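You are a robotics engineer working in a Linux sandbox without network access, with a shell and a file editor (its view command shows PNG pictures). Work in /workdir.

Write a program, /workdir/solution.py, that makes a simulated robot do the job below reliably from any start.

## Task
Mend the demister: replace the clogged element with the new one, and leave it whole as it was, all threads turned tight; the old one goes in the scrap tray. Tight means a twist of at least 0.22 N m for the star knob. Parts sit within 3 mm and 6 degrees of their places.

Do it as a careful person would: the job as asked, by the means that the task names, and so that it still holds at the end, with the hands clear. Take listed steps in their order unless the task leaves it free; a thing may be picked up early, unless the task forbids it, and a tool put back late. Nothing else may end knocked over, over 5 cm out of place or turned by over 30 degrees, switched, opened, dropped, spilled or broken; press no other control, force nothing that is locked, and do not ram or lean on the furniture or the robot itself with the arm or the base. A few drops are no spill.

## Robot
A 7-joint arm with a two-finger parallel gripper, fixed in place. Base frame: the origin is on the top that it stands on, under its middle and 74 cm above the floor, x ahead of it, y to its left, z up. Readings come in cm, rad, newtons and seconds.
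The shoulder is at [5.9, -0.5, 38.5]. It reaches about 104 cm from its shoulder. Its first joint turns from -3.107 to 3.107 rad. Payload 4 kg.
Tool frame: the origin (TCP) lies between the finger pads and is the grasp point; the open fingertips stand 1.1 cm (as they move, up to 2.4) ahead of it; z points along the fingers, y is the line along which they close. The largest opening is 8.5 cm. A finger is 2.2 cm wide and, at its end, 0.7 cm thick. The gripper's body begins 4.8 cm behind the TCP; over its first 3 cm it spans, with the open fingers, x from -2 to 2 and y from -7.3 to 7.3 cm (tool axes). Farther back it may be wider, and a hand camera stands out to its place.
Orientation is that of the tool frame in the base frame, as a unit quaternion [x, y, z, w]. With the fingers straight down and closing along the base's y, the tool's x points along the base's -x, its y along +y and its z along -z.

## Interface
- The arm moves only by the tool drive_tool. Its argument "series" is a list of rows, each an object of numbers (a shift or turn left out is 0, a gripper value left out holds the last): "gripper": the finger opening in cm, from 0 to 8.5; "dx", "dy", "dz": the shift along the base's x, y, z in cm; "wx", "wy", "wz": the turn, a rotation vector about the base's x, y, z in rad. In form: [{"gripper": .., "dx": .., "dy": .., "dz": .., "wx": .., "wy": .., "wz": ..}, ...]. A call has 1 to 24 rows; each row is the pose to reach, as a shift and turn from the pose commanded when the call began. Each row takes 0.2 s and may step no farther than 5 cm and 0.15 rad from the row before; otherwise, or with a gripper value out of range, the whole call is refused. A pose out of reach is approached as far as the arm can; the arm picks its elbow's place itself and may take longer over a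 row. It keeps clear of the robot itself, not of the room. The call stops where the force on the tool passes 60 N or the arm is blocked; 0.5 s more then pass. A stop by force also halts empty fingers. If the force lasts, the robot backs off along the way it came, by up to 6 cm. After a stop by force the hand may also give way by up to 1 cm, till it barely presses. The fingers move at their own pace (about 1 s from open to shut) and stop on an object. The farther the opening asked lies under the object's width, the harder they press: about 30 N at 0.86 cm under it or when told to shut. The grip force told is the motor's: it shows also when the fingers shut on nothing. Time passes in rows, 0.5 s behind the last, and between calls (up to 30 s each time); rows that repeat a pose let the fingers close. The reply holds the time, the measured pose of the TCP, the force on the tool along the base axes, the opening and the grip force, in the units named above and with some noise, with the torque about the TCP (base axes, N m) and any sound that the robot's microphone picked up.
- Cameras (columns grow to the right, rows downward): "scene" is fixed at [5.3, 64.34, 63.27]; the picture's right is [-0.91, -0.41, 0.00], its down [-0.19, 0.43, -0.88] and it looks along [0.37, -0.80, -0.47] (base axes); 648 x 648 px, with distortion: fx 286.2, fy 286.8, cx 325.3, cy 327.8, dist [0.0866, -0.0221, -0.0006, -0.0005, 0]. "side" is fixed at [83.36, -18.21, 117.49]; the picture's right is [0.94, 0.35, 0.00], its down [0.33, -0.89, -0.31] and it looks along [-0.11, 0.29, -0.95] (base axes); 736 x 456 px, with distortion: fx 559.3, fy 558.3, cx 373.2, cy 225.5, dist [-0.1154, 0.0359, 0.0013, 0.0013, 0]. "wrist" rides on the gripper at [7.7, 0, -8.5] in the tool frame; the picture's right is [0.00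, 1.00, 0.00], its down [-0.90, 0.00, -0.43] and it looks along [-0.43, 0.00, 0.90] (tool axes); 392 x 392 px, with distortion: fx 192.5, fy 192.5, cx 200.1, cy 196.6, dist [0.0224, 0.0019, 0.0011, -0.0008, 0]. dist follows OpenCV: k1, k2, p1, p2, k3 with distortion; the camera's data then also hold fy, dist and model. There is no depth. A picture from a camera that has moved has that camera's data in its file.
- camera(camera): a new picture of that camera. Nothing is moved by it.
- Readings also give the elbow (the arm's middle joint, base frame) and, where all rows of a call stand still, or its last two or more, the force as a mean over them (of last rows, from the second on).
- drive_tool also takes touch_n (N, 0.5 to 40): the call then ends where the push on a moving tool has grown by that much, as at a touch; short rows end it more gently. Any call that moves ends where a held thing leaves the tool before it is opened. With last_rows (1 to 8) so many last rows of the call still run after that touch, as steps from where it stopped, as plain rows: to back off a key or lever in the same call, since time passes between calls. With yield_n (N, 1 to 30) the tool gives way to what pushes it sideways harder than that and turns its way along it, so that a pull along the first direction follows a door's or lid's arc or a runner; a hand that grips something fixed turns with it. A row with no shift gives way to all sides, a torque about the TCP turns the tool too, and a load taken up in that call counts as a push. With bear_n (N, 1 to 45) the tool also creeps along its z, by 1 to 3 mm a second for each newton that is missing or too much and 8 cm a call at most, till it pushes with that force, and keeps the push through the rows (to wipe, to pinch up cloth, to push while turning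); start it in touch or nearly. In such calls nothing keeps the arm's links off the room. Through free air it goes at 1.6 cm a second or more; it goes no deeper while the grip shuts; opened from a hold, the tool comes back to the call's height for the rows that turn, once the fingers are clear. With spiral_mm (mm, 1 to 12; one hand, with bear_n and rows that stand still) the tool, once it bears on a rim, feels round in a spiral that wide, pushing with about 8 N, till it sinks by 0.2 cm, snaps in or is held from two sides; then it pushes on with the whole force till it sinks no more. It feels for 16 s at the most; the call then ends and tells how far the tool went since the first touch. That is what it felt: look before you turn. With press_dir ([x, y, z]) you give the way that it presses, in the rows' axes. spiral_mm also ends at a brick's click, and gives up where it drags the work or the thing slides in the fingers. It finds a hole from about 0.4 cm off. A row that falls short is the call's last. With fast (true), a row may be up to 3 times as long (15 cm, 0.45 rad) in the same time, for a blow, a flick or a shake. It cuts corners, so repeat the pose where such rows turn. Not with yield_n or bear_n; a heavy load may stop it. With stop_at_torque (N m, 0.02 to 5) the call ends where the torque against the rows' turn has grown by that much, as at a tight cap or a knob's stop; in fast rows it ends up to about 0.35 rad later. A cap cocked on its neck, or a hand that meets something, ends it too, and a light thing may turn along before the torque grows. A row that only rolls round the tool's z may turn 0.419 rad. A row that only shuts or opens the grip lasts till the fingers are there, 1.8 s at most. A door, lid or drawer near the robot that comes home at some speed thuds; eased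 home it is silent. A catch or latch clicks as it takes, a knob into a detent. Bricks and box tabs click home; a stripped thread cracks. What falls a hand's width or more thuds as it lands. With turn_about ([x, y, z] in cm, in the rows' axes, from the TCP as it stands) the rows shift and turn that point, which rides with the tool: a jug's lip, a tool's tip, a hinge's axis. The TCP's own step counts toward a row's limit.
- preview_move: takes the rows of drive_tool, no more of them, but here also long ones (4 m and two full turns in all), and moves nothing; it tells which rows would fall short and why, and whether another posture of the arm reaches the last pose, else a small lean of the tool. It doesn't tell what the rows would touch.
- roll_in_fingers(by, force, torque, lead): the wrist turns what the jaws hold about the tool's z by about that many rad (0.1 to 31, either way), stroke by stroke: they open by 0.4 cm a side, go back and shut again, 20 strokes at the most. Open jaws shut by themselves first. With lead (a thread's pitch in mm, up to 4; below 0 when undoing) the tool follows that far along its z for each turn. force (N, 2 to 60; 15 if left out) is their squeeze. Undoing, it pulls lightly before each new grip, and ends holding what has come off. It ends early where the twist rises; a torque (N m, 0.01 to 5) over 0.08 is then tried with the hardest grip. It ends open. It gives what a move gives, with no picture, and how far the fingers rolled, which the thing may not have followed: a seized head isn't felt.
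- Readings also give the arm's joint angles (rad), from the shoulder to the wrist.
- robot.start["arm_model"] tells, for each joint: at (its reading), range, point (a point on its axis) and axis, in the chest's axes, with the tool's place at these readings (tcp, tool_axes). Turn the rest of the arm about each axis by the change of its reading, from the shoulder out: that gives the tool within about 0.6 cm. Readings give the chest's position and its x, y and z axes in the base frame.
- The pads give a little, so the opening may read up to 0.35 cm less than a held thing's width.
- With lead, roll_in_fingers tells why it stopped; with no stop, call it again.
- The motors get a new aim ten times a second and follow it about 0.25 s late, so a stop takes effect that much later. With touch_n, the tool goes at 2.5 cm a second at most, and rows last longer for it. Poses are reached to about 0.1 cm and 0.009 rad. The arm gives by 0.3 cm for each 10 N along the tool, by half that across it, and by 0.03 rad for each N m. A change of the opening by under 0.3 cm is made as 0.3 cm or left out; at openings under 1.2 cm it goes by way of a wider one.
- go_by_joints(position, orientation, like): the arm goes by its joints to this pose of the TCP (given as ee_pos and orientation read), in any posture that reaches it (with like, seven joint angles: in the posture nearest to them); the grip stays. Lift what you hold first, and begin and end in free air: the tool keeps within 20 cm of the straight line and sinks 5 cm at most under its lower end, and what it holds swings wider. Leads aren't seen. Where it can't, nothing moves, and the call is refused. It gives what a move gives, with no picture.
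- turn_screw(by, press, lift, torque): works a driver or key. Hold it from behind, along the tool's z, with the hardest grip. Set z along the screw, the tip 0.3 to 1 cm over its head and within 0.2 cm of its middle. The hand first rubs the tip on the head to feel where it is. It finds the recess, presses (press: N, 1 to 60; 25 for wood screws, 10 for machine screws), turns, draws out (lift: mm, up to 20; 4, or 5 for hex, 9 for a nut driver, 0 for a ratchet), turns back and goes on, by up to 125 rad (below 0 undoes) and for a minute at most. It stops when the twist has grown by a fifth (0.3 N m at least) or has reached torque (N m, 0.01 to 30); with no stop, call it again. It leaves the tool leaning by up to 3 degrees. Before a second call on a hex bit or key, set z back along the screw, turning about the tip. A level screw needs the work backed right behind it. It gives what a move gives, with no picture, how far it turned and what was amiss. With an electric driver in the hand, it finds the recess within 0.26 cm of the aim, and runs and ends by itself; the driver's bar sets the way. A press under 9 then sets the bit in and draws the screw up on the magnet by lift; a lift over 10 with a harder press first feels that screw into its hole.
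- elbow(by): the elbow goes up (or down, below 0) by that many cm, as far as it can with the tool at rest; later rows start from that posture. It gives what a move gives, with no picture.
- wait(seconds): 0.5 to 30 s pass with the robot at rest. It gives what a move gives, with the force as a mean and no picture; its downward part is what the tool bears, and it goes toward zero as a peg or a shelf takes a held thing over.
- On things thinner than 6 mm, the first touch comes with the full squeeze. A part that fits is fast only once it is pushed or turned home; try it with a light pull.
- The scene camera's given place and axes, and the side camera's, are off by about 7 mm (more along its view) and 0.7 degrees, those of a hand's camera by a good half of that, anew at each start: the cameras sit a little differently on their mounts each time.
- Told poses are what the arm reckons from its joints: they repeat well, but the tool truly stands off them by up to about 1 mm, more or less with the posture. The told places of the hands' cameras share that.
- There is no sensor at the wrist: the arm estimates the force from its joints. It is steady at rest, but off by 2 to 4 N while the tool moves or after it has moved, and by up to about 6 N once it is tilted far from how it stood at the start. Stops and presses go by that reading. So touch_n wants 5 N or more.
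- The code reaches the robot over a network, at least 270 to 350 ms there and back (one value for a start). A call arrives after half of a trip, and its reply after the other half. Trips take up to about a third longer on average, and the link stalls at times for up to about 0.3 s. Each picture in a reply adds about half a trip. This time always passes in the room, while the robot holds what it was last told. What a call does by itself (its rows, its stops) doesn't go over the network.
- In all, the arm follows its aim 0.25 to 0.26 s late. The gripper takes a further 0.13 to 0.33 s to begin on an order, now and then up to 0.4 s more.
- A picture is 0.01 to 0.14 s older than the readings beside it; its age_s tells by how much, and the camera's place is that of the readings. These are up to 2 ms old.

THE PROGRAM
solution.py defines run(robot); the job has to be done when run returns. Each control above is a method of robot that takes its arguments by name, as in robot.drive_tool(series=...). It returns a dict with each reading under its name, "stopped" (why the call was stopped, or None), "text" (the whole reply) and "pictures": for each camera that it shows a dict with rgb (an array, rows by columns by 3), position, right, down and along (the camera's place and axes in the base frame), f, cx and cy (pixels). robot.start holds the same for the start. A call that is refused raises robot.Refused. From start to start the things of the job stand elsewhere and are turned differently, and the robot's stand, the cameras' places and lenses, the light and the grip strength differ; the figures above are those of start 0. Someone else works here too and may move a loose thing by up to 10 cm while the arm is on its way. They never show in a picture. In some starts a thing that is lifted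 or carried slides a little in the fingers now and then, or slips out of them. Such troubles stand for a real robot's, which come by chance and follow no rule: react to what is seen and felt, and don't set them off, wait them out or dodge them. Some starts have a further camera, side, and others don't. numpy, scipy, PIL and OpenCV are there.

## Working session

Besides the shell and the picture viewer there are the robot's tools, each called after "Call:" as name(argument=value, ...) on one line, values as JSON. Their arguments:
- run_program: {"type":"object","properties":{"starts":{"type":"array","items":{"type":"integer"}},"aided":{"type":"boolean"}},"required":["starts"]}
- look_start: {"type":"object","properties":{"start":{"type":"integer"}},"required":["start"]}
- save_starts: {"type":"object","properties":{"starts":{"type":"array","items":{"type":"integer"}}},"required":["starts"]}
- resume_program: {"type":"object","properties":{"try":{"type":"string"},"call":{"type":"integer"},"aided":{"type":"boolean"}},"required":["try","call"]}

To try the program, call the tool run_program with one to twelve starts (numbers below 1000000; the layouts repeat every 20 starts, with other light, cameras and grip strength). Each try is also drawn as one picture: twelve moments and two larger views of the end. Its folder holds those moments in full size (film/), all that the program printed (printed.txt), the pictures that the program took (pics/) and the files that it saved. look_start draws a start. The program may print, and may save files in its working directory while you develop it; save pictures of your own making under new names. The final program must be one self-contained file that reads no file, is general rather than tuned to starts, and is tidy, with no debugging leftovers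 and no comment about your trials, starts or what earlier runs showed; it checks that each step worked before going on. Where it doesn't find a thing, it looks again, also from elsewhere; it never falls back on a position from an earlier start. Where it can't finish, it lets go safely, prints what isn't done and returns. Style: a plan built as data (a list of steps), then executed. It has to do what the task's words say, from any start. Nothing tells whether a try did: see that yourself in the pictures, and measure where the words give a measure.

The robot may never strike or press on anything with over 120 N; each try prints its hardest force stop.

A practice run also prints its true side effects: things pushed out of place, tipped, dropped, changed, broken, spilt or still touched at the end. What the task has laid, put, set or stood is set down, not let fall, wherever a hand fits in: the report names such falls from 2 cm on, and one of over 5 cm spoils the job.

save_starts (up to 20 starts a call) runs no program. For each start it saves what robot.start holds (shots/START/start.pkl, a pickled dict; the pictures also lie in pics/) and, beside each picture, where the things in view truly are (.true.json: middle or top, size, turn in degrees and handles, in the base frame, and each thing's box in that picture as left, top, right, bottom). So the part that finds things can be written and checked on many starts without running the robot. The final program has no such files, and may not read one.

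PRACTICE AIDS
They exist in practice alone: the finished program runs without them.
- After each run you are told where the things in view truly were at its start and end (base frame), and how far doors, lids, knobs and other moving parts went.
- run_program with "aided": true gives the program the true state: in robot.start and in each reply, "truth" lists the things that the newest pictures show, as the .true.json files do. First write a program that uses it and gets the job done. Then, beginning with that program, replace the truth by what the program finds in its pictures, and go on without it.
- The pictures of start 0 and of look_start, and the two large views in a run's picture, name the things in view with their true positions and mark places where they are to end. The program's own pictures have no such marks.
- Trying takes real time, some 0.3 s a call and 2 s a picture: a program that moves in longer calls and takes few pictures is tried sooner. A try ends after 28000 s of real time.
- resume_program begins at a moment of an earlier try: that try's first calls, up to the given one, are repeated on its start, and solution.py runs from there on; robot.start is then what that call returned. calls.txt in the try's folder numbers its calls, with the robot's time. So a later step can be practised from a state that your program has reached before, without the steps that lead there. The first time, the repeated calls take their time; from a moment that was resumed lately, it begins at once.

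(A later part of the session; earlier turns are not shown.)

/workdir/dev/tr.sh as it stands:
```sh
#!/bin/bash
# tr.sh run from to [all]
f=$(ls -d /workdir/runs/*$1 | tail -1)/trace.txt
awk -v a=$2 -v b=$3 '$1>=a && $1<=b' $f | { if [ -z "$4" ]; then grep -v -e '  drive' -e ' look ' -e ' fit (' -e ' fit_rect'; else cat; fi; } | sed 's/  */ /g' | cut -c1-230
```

Call:
run_program(starts=[46,48,50,52,53,54,55,56,47,42,49,57], aided=true)

```text
start 46: the program ran to its end; ended at 1072 s after 297 calls; force stops 0; side effects: none; picture: runs/021_start46/film.png
truly, at the start (base frame, cm): element middle [75.8, 17.7, 3.0], turned 112.0 degrees; filter hood middle [60.0, 29.0, 9.5], turned 0.0 degrees; star knob middle [60.0, 29.0, 15.7], turned 0.0 degrees; scrap tray top [29.0, 31.0, 0.4], turned 0.0 degrees
truly, at the end (base frame, cm): element middle [60.0, 29.1, 7.6], turned 53.0 degrees; filter hood middle [60.0, 29.1, 9.5], turned -86.0 degrees; star knob middle [60.0, 29.0, 15.7], turned 4.0 degrees; clogged element middle [29.0, 31.1, 3.4], turned 17.0 degrees; scrap tray top [29.0, 31.0, 0.4], turned 0.0 degrees; scrap tray middle [29.0, 31.0, 2.0], turned 0.0 degrees; safety goggles middle [24.0, 66.0, 3.7], turned 12.0 degrees; kitchen roll middle [3.0, 66.0, 11.5], turned 0.0 degrees
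314 unscrew the star knob and set it aside: INJECTED drop of star knob at [60. 13.  4.]
563 put the clogged element in the scrap tray: INJECTED drop of clogged element at [29. 31. 10.]
666 fit the new element: INJECTED drop of new element at [63. 22. 18.]
1072 done: take the hand clear

start 48: the program ran to its end; ended at 772 s after 182 calls; force stops 0; side effects: none; picture: runs/021_start48/film.png
truly, at the start (base frame, cm): element middle [62.0, 33.6, 3.0], turned 114.0 degrees; filter hood middle [50.0, 29.0, 9.5], turned 0.0 degrees; star knob middle [50.0, 29.0, 15.7], turned 0.0 degrees; scrap tray top [19.0, 31.0, 0.4], turned 0.0 degrees; scrap tray middle [19.0, 31.0, 2.0], turned 0.0 degrees; safety goggles middle [14.0, 66.0, 3.7], turned 12.0 degrees
truly, at the end (base frame, cm): element middle [50.0, 29.0, 7.6], turned 134.0 degrees; filter hood middle [50.1, 29.0, 9.5], turned -17.0 degrees; star knob middle [50.0, 29.0, 15.7], turned -157.0 degrees; clogged element middle [19.0, 31.0, 3.4], turned 33.0 degrees; scrap tray top [19.0, 31.0, 0.4], turned 0.0 degrees; scrap tray middle [19.0, 31.0, 2.0], turned 0.0 degrees; safety goggles middle [14.0, 66.0, 3.7], turned 12.0 degrees; kitchen roll middle [-7.0, 66.0, 11.5], turned 0.0 degrees
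341 lift off the baffle disc: INJECTED drop of baffle disc at [41. 38.  6.]
772 done: take the hand clear

start 50: the program ran to its end; ended at 871 s after 224 calls; force stops 0; side effects: none; picture: runs/021_start50/film.png
truly, at the start (base frame, cm): element middle [65.5, 3.5, 3.0], turned 176.0 degrees; filter hood middle [60.0, 24.0, 9.5], turned 0.0 degrees; star knob middle [60.0, 24.0, 15.7], turned 0.0 degrees; scrap tray top [29.0, 26.0, 0.4], turned 0.0 degrees; scrap tray middle [29.0, 26.0, 2.0], turned 0.0 degrees
truly, at the end (base frame, cm): element middle [60.0, 24.0, 7.6], turned -164.0 degrees; filter hood middle [60.0, 24.1, 9.5], turned -138.0 degrees; star knob middle [60.0, 24.0, 15.7], turned -146.0 degrees; clogged element middle [29.0, 26.0, 3.4], turned 25.0 degrees; scrap tray top [29.0, 26.0, 0.4], turned 0.0 degrees; scrap tray middle [29.0, 26.0, 2.0], turned 0.0 degrees; safety goggles middle [24.0, 61.0, 3.7], turned 12.0 degrees; kitchen roll middle [3.0, 61.0, 11.5], turned 0.0 degrees
312 lift off the hood: INJECTED drop of hood at [53. 16. 13.]
401 lift off the baffle disc: INJECTED drop of baffle disc at [45. 24.  1.]
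523 refit the baffle disc: INJECTED drop of baffle disc at [52. 22. 17.]
871 done: take the hand clear

start 52: the program ran to its end; ended at 864 s after 226 calls; force stops 0; side effects: none; picture: runs/021_start52/film.png
truly, at the start (base frame, cm): element middle [46.1, 15.8, 3.0], turned -153.0 degrees; filter hood middle [55.0, 24.0, 9.5], turned 0.0 degrees; star knob middle [55.0, 24.0, 15.7], turned 0.0 degrees; scrap tray top [24.0, 26.0, 0.4], turned 0.0 degrees
truly, at the end (base frame, cm): element middle [55.0, 24.0, 7.6], turned -119.0 degrees; filter hood middle [55.0, 24.0, 9.5], turned -26.0 degrees; star knob middle [55.0, 24.0, 15.7], turned -51.0 degrees; clogged element middle [24.0, 26.0, 3.4], turned 28.0 degrees; scrap tray top [24.0, 26.0, 0.4], turned 0.0 degrees; scrap tray middle [24.0, 26.0, 2.0], turned 0.0 degrees; safety goggles middle [19.0, 61.0, 3.7], turned 12.0 degrees; kitchen roll middle [-2.0, 61.0, 11.5], turned 0.0 degrees
319 lift off the hood: INJECTED drop of hood at [42. 29.  8.]
358 lift off the baffle disc: INJECTED drop of baffle disc at [46.  3.  4.]
478 refit the baffle disc: it slipped out of the fingers
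559 refit the hood: INJECTED drop of hood at [55. 24. 20.]
864 done: take the hand clear

start 53: the program ran to its end; ended at 1008 s after 405 calls; force stops 0; side effects: none; picture: runs/021_start53/film.png
truly, at the start (base frame, cm): element middle [72.7, 13.5, 3.0], turned -115.0 degrees; filter hood middle [60.0, 24.0, 9.5], turned 0.0 degrees; star knob middle [60.0, 24.0, 15.7], turned 0.0 degrees; scrap tray top [29.0, 26.0, 0.4], turned 0.0 degrees
truly, at the end (base frame, cm): element middle [60.1, 24.0, 7.6], turned -104.0 degrees; filter hood middle [59.2, 23.5, 12.5], turned -7.0 degrees; star knob middle [59.9, 8.0, 1.4], turned -162.0 degrees; clogged element middle [28.9, 26.0, 3.4], turned 25.0 degrees; scrap tray top [29.0, 26.0, 0.4], turned 0.0 degrees
494 refit the hood: INJECTED drop of hood at [60. 24. 23.]
580 refit the hood: the hood is nowhere to be seen
666 refit the hood: the hood is nowhere to be seen
750 refit the hood: the hood is nowhere to be seen
836 refit the hood: the hood is nowhere to be seen
920 refit the hood: the hood is nowhere to be seen
1002 refit the hood: the hood is nowhere to be seen
1008 NOT DONE: refit the hood; screw the star knob on tight; see that the clogged element is still in the tray; take the hand clear

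start 54: the program ran to its end; ended at 1472 s after 635 calls; force stops 0; side effects: fl hood on the floor; picture: runs/021_start54/film.png
truly, at the start (base frame, cm): element middle [70.1, 34.8, 3.0], turned 56.0 degrees; filter hood middle [55.0, 29.0, 9.5], turned 0.0 degrees; star knob middle [55.0, 29.0, 15.7], turned 0.0 degrees; scrap tray top [24.0, 31.0, 0.4], turned 0.0 degrees; scrap tray middle [24.0, 31.0, 2.0], turned 0.0 degrees
truly, at the end (base frame, cm): element middle [55.1, 29.0, 7.6], turned -12.0 degrees; baffle disc middle [55.1, 29.0, 11.4], turned -18.0 degrees; filter hood middle [51.2, -106.6, -71.0], turned 168.0 degrees; star knob middle [45.9, 13.1, 1.4], turned -1.0 degrees; clogged element middle [24.0, 31.0, 3.4], turned -54.0 degrees; scrap tray top [24.0, 31.0, 0.4], turned 0.0 degrees; leaflet middle [83.8, 51.4, 13.3], turned 1.0 degrees
282 unscrew the star knob and set it aside: INJECTED drop of star knob at [45. 16.  6.]
728 put the clogged element in the scrap tray: it slipped out of the fingers
814 fit the new element: INJECTED drop of new element at [70. 18.  4.]
927 refit the hood: it slipped out of the fingers
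1016 refit the hood: the hood is nowhere to be seen
1106 refit the hood: the hood is nowhere to be seen
1199 refit the hood: the hood is nowhere to be seen
1288 refit the hood: the hood is nowhere to be seen
1377 refit the hood: the hood is nowhere to be seen
1466 refit the hood: the hood is nowhere to be seen
1472 NOT DONE: refit the hood; screw the star knob on tight; see that the clogged element is still in the tray; take the hand clear

start 55: the program ran to its end; ended at 1156 s after 370 calls; force stops 0; side effects: none; picture: runs/021_start55/film.png
truly, at the start (base frame, cm): element middle [52.8, 39.0, 3.0], turned 92.0 degrees; filter hood middle [55.0, 24.0, 9.5], turned 0.0 degrees; star knob middle [55.0, 24.0, 15.7], turned 0.0 degrees; scrap tray top [24.0, 26.0, 0.4], turned 0.0 degrees
truly, at the end (base frame, cm): 
292 unscrew the star knob and set it aside: INJECTED drop of star knob at [59. 10.  4.]
693 put the clogged element in the scrap tray: INJECTED drop of clogged element at [47. 27. 15.]
733 put the clogged element in the scrap tray: INJECTED drop of clogged element at [28. 25.  9.]
1156 done: take the hand clear

start 56: the program ran to its end; ended at 965 s after 270 calls; force stops 0; side effects: none; picture: runs/021_start56/film.png
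truly, at the start (base frame, cm): element middle [68.1, 28.6, 3.0], turned -36.0 degrees; filter hood middle [55.0, 29.0, 9.5], turned 0.0 degrees; star knob middle [55.0, 29.0, 15.7], turned 0.0 degrees; scrap tray top [24.0, 31.0, 0.4], turned 0.0 degrees; scrap tray middle [24.0, 31.0, 2.0], turned 0.0 degrees; safety goggles middle [19.0, 66.0, 3.7], turned 12.0 degrees
truly, at the end (base frame, cm): element middle [55.0, 29.0, 7.6], turned -29.0 degrees; filter hood middle [55.1, 29.0, 9.5], turned -173.0 degrees; star knob middle [55.0, 29.0, 15.7], turned -100.0 degrees; clogged element middle [24.0, 31.0, 3.4], turned 30.0 degrees; scrap tray top [24.0, 31.0, 0.4], turned 0.0 degrees; scrap tray middle [24.0, 31.0, 2.0], turned 0.0 degrees; safety goggles middle [19.0, 66.0, 3.7], turned 12.0 degrees; kitchen roll middle [-2.0, 66.0, 11.5], turned 0.0 degrees
282 unscrew the star knob and set it aside: INJECTED drop of star knob at [45. 15.  7.]
479 lift off the hood: INJECTED drop of hood at [58. 13.  7.]
618 refit the baffle disc: the baffle disc is not where it was
965 done: take the hand clear

start 47: the program ran to its end; ended at 1374 s after 586 calls; force stops 0; side effects: none; picture: runs/021_start47/film.png
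truly, at the start (base frame, cm): element middle [49.9, 13.7, 3.0], turned -13.0 degrees; filter hood middle [50.0, 29.0, 9.5], turned 0.0 degrees; star knob middle [50.0, 29.0, 15.7], turned 0.0 degrees; scrap tray top [19.0, 31.0, 0.4], turned 0.0 degrees
truly, at the end (base frame, cm): element middle [49.9, 13.7, 3.0], turned -13.0 degrees; filter hood middle [50.0, 29.0, 9.5], turned 0.0 degrees; star knob middle [68.9, 62.5, 1.6], turned 120.0 degrees; scrap tray top [19.0, 31.0, 0.4], turned 0.0 degrees; leaflet middle [81.2, 49.7, 13.3], turned 7.0 degrees
290 unscrew the star knob and set it aside: INJECTED drop of star knob at [50. 33. 20.]
469 unscrew the star knob and set it aside: the star knob is nowhere to be seen
672 unscrew the star knob and set it aside: the star knob is nowhere to be seen
846 unscrew the star knob and set it aside: the star knob is nowhere to be seen
1007 unscrew the star knob and set it aside: the star knob is nowhere to be seen
1185 unscrew the star knob and set it aside: the star knob is nowhere to be seen
1367 unscrew the star knob and set it aside: the star knob is nowhere to be seen
1374 NOT DONE: unscrew the star knob and set it aside; lift off the hood; lift off the baffle disc; put the clogged element in the scrap tray; fit the new element; refit the baffle disc; refit the hood; screw the star knob on tight; see that the clogged element is still in the tray; take the hand clear

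start 42: the program ran to its end; ended at 847 s after 215 calls; force stops 0; side effects: none; picture: runs/021_start42/film.png
truly, at the start (base frame, cm): element middle [77.4, 10.0, 3.0], turned 1.0 degrees; filter hood middle [60.0, 24.0, 9.5], turned 0.0 degrees; star knob middle [60.0, 24.0, 15.7], turned 0.0 degrees; scrap tray top [29.0, 26.0, 0.4], turned 0.0 degrees; scrap tray middle [29.0, 26.0, 2.0], turned 0.0 degrees; safety goggles middle [24.0, 61.0, 3.7], turned 12.0 degrees
truly, at the end (base frame, cm): element middle [60.0, 24.0, 7.6], turned -53.0 degrees; filter hood middle [60.0, 23.9, 9.5], turned 51.0 degrees; star knob middle [60.0, 24.0, 15.7], turned -110.0 degrees; clogged element middle [28.9, 25.9, 3.4], turned 25.0 degrees; scrap tray top [29.0, 26.0, 0.4], turned 0.0 degrees; scrap tray middle [29.0, 26.0, 2.0], turned 0.0 degrees; safety goggles middle [24.0, 61.0, 3.7], turned 12.0 degrees; kitchen roll middle [3.0, 61.0, 11.5], turned 0.0 degrees
422 fit the new element: INJECTED drop of new element at [69. -2.  2.]
501 refit the baffle disc: INJECTED drop of baffle disc at [60. 24. 19.]
847 done: take the hand clear

start 49: the program ran to its end; ended at 787 s after 188 calls; force stops 0; side effects: none; picture: runs/021_start49/film.png
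truly, at the start (base frame, cm): element middle [64.6, 29.7, 3.0], turned 144.0 degrees; filter hood middle [40.0, 29.0, 9.5], turned 0.0 degrees; star knob middle [40.0, 29.0, 15.7], turned 0.0 degrees; scrap tray top [9.0, 31.0, 0.4], turned 0.0 degrees; scrap tray middle [9.0, 31.0, 2.0], turned 0.0 degrees
truly, at the end (base frame, cm): element middle [40.0, 29.0, 7.6], turned 176.0 degrees; filter hood middle [40.0, 29.1, 9.5], turned -17.0 degrees; star knob middle [40.0, 29.0, 15.7], turned -164.0 degrees; clogged element middle [9.0, 31.0, 3.4], turned 44.0 degrees; scrap tray top [9.0, 31.0, 0.4], turned 0.0 degrees; scrap tray middle [9.0, 31.0, 2.0], turned 0.0 degrees; safety goggles middle [4.0, 66.0, 3.7], turned 12.0 degrees; kitchen roll middle [-17.0, 66.0, 11.5], turned 0.0 degrees
339 lift off the baffle disc: INJECTED drop of baffle disc at [31. 25. 12.]
787 done: take the hand clear

start 57: the program ran to its end; ended at 891 s after 222 calls; force stops 0; side effects: none; picture: runs/021_start57/film.png
truly, at the start (base frame, cm): element middle [66.0, 25.5, 3.0], turned -11.0 degrees; filter hood middle [55.0, 24.0, 9.5], turned 0.0 degrees; star knob middle [55.0, 24.0, 15.7], turned 0.0 degrees; scrap tray top [24.0, 26.0, 0.4], turned 0.0 degrees
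truly, at the end (base frame, cm): element middle [55.0, 24.1, 7.6], turned -11.0 degrees; filter hood middle [55.1, 24.0, 9.5], turned 30.0 degrees; star knob middle [55.0, 24.0, 15.7], turned 108.0 degrees; clogged element middle [24.1, 26.0, 3.4], turned 28.0 degrees; scrap tray top [23.7, 25.9, 0.4], turned 1.0 degrees; scrap tray middle [23.7, 25.9, 2.0], turned 1.0 degrees; safety goggles middle [19.0, 61.0, 3.7], turned 12.0 degrees; kitchen roll middle [-2.0, 61.0, 11.5], turned 0.0 degrees
314 lift off the hood: INJECTED drop of hood at [54. 40.  8.]
397 lift off the baffle disc: INJECTED drop of baffle disc at [68. 10.  4.]
485 fit the new element: INJECTED drop of new element at [55. 24. 22.]
890 done: take the hand clear
```

```bash
cd /workdir/dev; ./tr.sh 021_start54 905 932 all | cut -c1-200 | tail -12; echo; ./tr.sh 021_start55 1130 1200 all | cut -c1-200 | tail -8; ./tr.sh 021_start53 485 525 all | grep -e look -e fits -e fit_on -e '##' | cut -c1-200
```

```text
 920.7 look 127
 920.7 fit ([49.15 45.14 4.85] t0 0.94)
 920.7 fit ([49.15 45.14 4.85] t0 0.94)
 920.7 confirm hood -> [49.15 45.14 4.85] t0 [0.1s]
 923.5 drive 1 [49.07 45.07 6.71 0.81 -0.01] q [ 0.91 1.11 0.23 1.15 -0.26 0.91 0.16] F [1.8, -0.6, 2.3] Tz 0.01 gap 5.89 G 24.5 
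 923.5 take hood Grip([49.1 45.06 6.7 0.81 0. ] tw0.00 w5.9 fl0.00 True) -> None [0.3s]
 923.5 best_hand ([55.01 29. ]) (0.00) 4.60 -> [54.91 28.94 11.25 0.53 0. ] [0.0s]
 926.9 drive 18 [52.77 36.34 22.3 0.66 -0.01] q [ 0.8 0.83 0.29 1.22 -0.24 1.12 0.16] F [0.7, -0.1, 1.3] Tz -0.1 gap 1.49 G 1.0 stopped in row 11: the held thing left the tool; the commanded pose is 
 926.9 !! thread_on 4.60 -> it slipped out of the fingers
 926.9 ## refit the hood: it slipped out of the fingers
 928.0 elbow 0 {'by': 30} [52.79 36.35 22.3 0.66 -0.01] q [ 0.8 0.83 0.29 1.22 -0.24 1.12 0.16] F [1.1, 0.1, 1.9] Tz -0.09 gap 0.0 G 20.4 ['out of reach, approached as far as the arm can: row 1']
 931.9 wait 0 {'seconds': 3} [52.78 36.35 22.3 0.66 -0.01] q [ 0.8 0.83 0.29 1.22 -0.24 1.12 0.16] F [1.1, 0.4, 1.8] Tz -0.08 gap 0.0 G 20.0 ['heard: thud, thud, thud, thud']

1152.5 drive 6 [18.99 31.96 21.97 1.19 0. ] q [ 0.91 0.4 -0.36 2.1 0.22 0.68 -0.22] F [-0.6, 0.2, -0.3] Tz 0.23 gap 8.52 G 0.1 
1152.5 look 137
1152.5 fit_on_stud clogged element ( ) [55.02 23.94] -> ([54.64 23.67 7.42] t2 0.14) [0.1s]
1152.5 fits clogged element ( ) [23.91 26.03] -> (([23.89 25.96 3.37] t0 1.14) ([23.89 25.96 3.37] t0 1.14) ([23.1 25.77 2.94] t90 0.62)) [0.9s]
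1152.5 locate clogged element -> [23.89 25.96 3.37] t0 [1.0s]
1152.5 ## done: see that the clogged element is still in the tray
1155.7 drive 5 [18.99 31.92 32. 1.19 0. ] q [ 0.84 0.22 -0.41 1.93 0.11 1.01 -0.11] F [-1.5, 0.3, -0.6] Tz 0.09 gap 8.52 G 0.0 
1155.7 ## done: take the hand clear
 490.6 look 45
 494.4 ## refit the hood: INJECTED drop of hood at [60. 24. 23.]
 505.1 look 46
 507.7 look 47
 507.7 fit_on_stud hood ( ) [60.04 24.01] -> ([60.04 23.97 12.71] t2 0.48) [0.2s]
 507.7 fits hood ( ) [59.92 23.91] -> (([60.04 23.97 12.71] t2 0.48) ([54.61 17.84 2.96] t90 0.24) ([52.48 27.92 3.06] t90 0.22)) [2.2s]
 515.5 look 48
 520.1 look 49
 524.7 look 50
```

View /workdir/runs/021_start55/film.png

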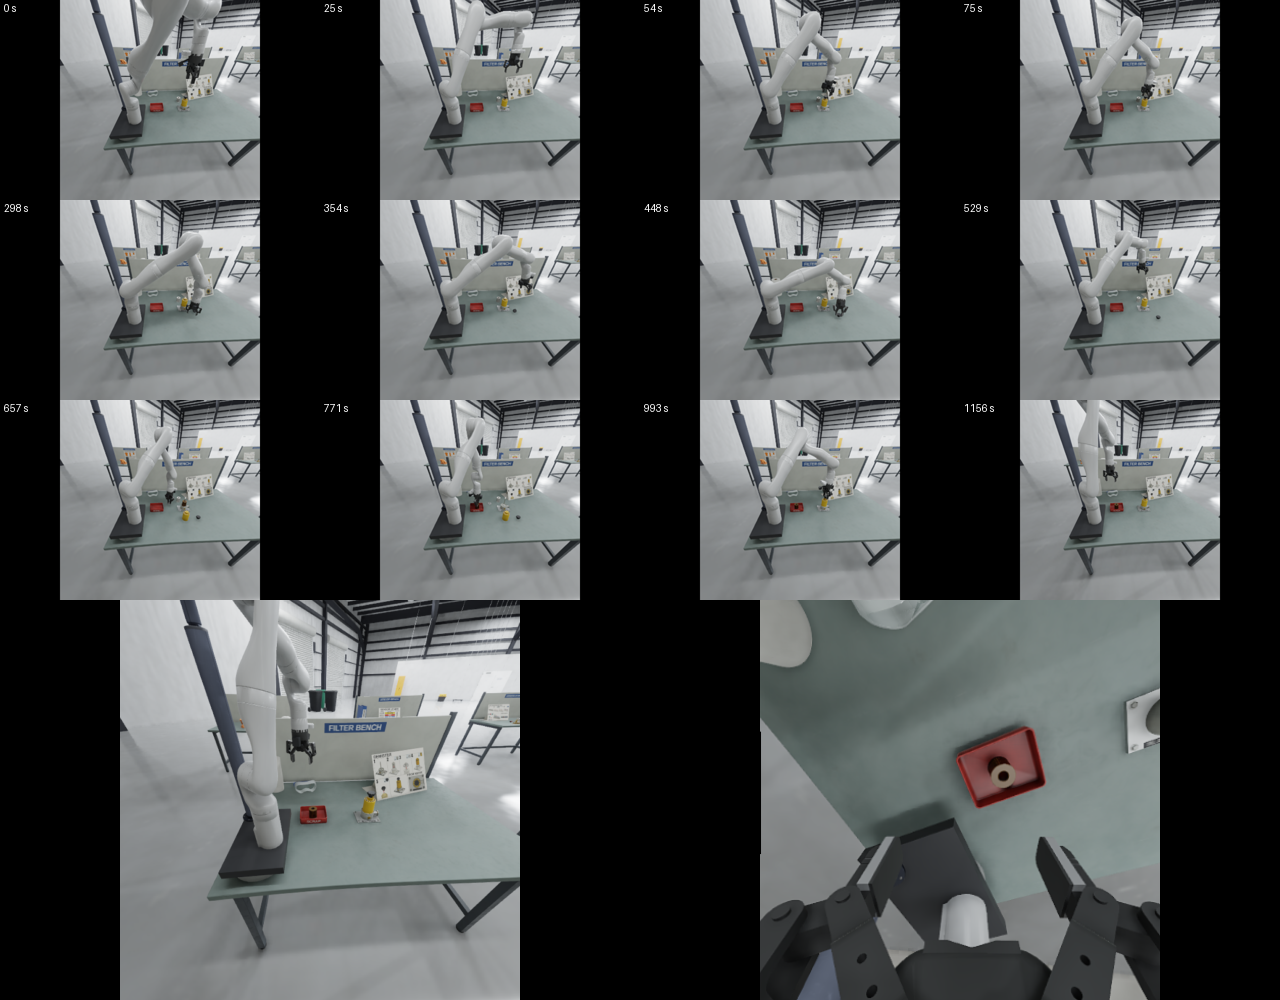

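```bash
cd /workdir/dev; python3 vv.py 021_start53 46 47; cp /tmp/m.png /tmp/m1.png; ./tr.sh 021_start47 285 470 all | grep -e look -e fits -e '##' | cut -c1-170 | head -50
```

```text
 289.7 ## unscrew the star knob and set it aside: INJECTED drop of star knob at [50. 33. 20.]
 307.8 look 16
 310.5 look 17
 310.5 fits star knob ( ) [50.25 32.55] -> (([61.01 48.53 2.16] t90 0.49) ([54.89 29.28 2.71] t90 0.35) ([60.78 40.79 2.2 ] t90 0.34)) [1.9s]
 315.6 look 18
 318.4 look 19
 318.4 fits star knob ( ) [61.01 48.53] -> (([68.79 62.53 1.39] t0 0.61) ([68.64 62.16 2.22] t90 0.58) ([69.16 63.24 1.67] t55 0.58)) [1.9s]
 322.5 look 20
 325.2 look 21
 325.2 fits star knob ( ) [68.79 62.53] -> (([69.26 62.93 1.59] t55 0.49) ([69.37 62.88 1.56] t55 0.48) ([69.32 62.94 1.54] t55 0.48)) [1.9s]
 334.7 look 22
 339.2 look 23
 343.8 look 24
 348.4 look 25
 348.4 fits star knob ( ) -> (([61.06 47.15 2.15] t90 0.42) ([61.05 47.42 2.13] t90 0.42) ([60.92 44.5 2.11] t90 0.39)) [3.6s]
 359.7 look 26
 363.1 look 27
 363.1 fits star knob ( ) -> (([45.61 66.57 1.95] t79 0.85) ([65.76 68.94 1.28] t180 0.55) ([65.7 68.81 2.13] t90 0.52)) [1.8s]
 369.7 look 28
 372.3 look 29
 372.3 fits star knob ( ) [45.61 66.57] -> (([69.41 63.08 1.57] t55 0.64) ([69.22 62.44 1.56] t55 0.63) ([68.61 62.83 1.22] t0 0.61)) [2.1s]
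 376.9 look 30
 380.4 look 31
 380.4 fits star knob ( ) [65.76 68.94] -> (([69.35 63.04 1.55] t55 0.52) ([69.49 62.94 1.54] t55 0.51) ([68.79 62.69 1.21] t0 0.50)) [2.0s]
 384.5 look 32
 387.3 look 33
 387.3 fits star knob ( ) -> (([69.26 63.1 1.57] t55 0.61) ([69.48 62.73 1.54] t55 0.60) ([68.7 62.71 1.28] t0 0.60)) [2.0s]
 392.1 look 34
 394.6 look 35
 394.6 fits star knob ( ) -> (([63.41 41.07 1.72] t61 0.79) ([63.07 40.8 2.12] t90 0.47) ([64.11 41.08 1.61] t55 0.46)) [1.9s]
 400.3 look 36
 403.0 look 37
 403.0 fits star knob ( ) [63.41 41.07] -> (([75.35 74.01 2.2 ] t94 0.92) ([75.36 73.94 2.12] t90 0.80) ([60.16 54.86 1.2 ] t180 0.55)) [1.9s]
 407.7 look 38
 411.1 look 39
 411.1 fits star knob ( ) [75.35 74.01] -> (([69.26 62.97 1.57] t55 0.50) ([69.23 62.99 1.61] t55 0.50) ([68.77 62.65 1.22] t0 0.47)) [1.7s]
 417.4 look 40
 421.0 look 41
 421.0 fits star knob ( ) [-6.75 70.03] -> (([20.24 39.5 1.61] t55 0.51) ([-5.84 70.02 2.17] t90 0.32) ([-5.84 70.04 2.13] t90 0.31)) [1.9s]
 426.1 look 42
 428.7 look 43
 428.7 fits star knob ( ) [20.24 39.5 ] -> (([10.44 12.73 1.65] t55 0.35) ([10.36 12.68 2.18] t90 0.32) ([10.38 13.91 2.1 ] t90 0.29)) [1.9s]
 433.1 look 44
 435.6 look 45
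 435.6 fits star knob ( ) -> (([47.39 32.86 2.95] t90 0.32) ([ 7.56 18.07 2.18] t90 0.23) ([-3.24 16.83 1.71] t55 0.23)) [1.8s]
 441.7 look 46
 444.0 look 47
 444.0 fits star knob ( ) -> (([55.14 29.23 1.6 ] t61 0.49) ([48.41 23.39 2.07] t55 0.34) ([54.42 28.03 2.64] t90 0.33)) [1.7s]
 449.1 look 48
 451.7 look 49
```

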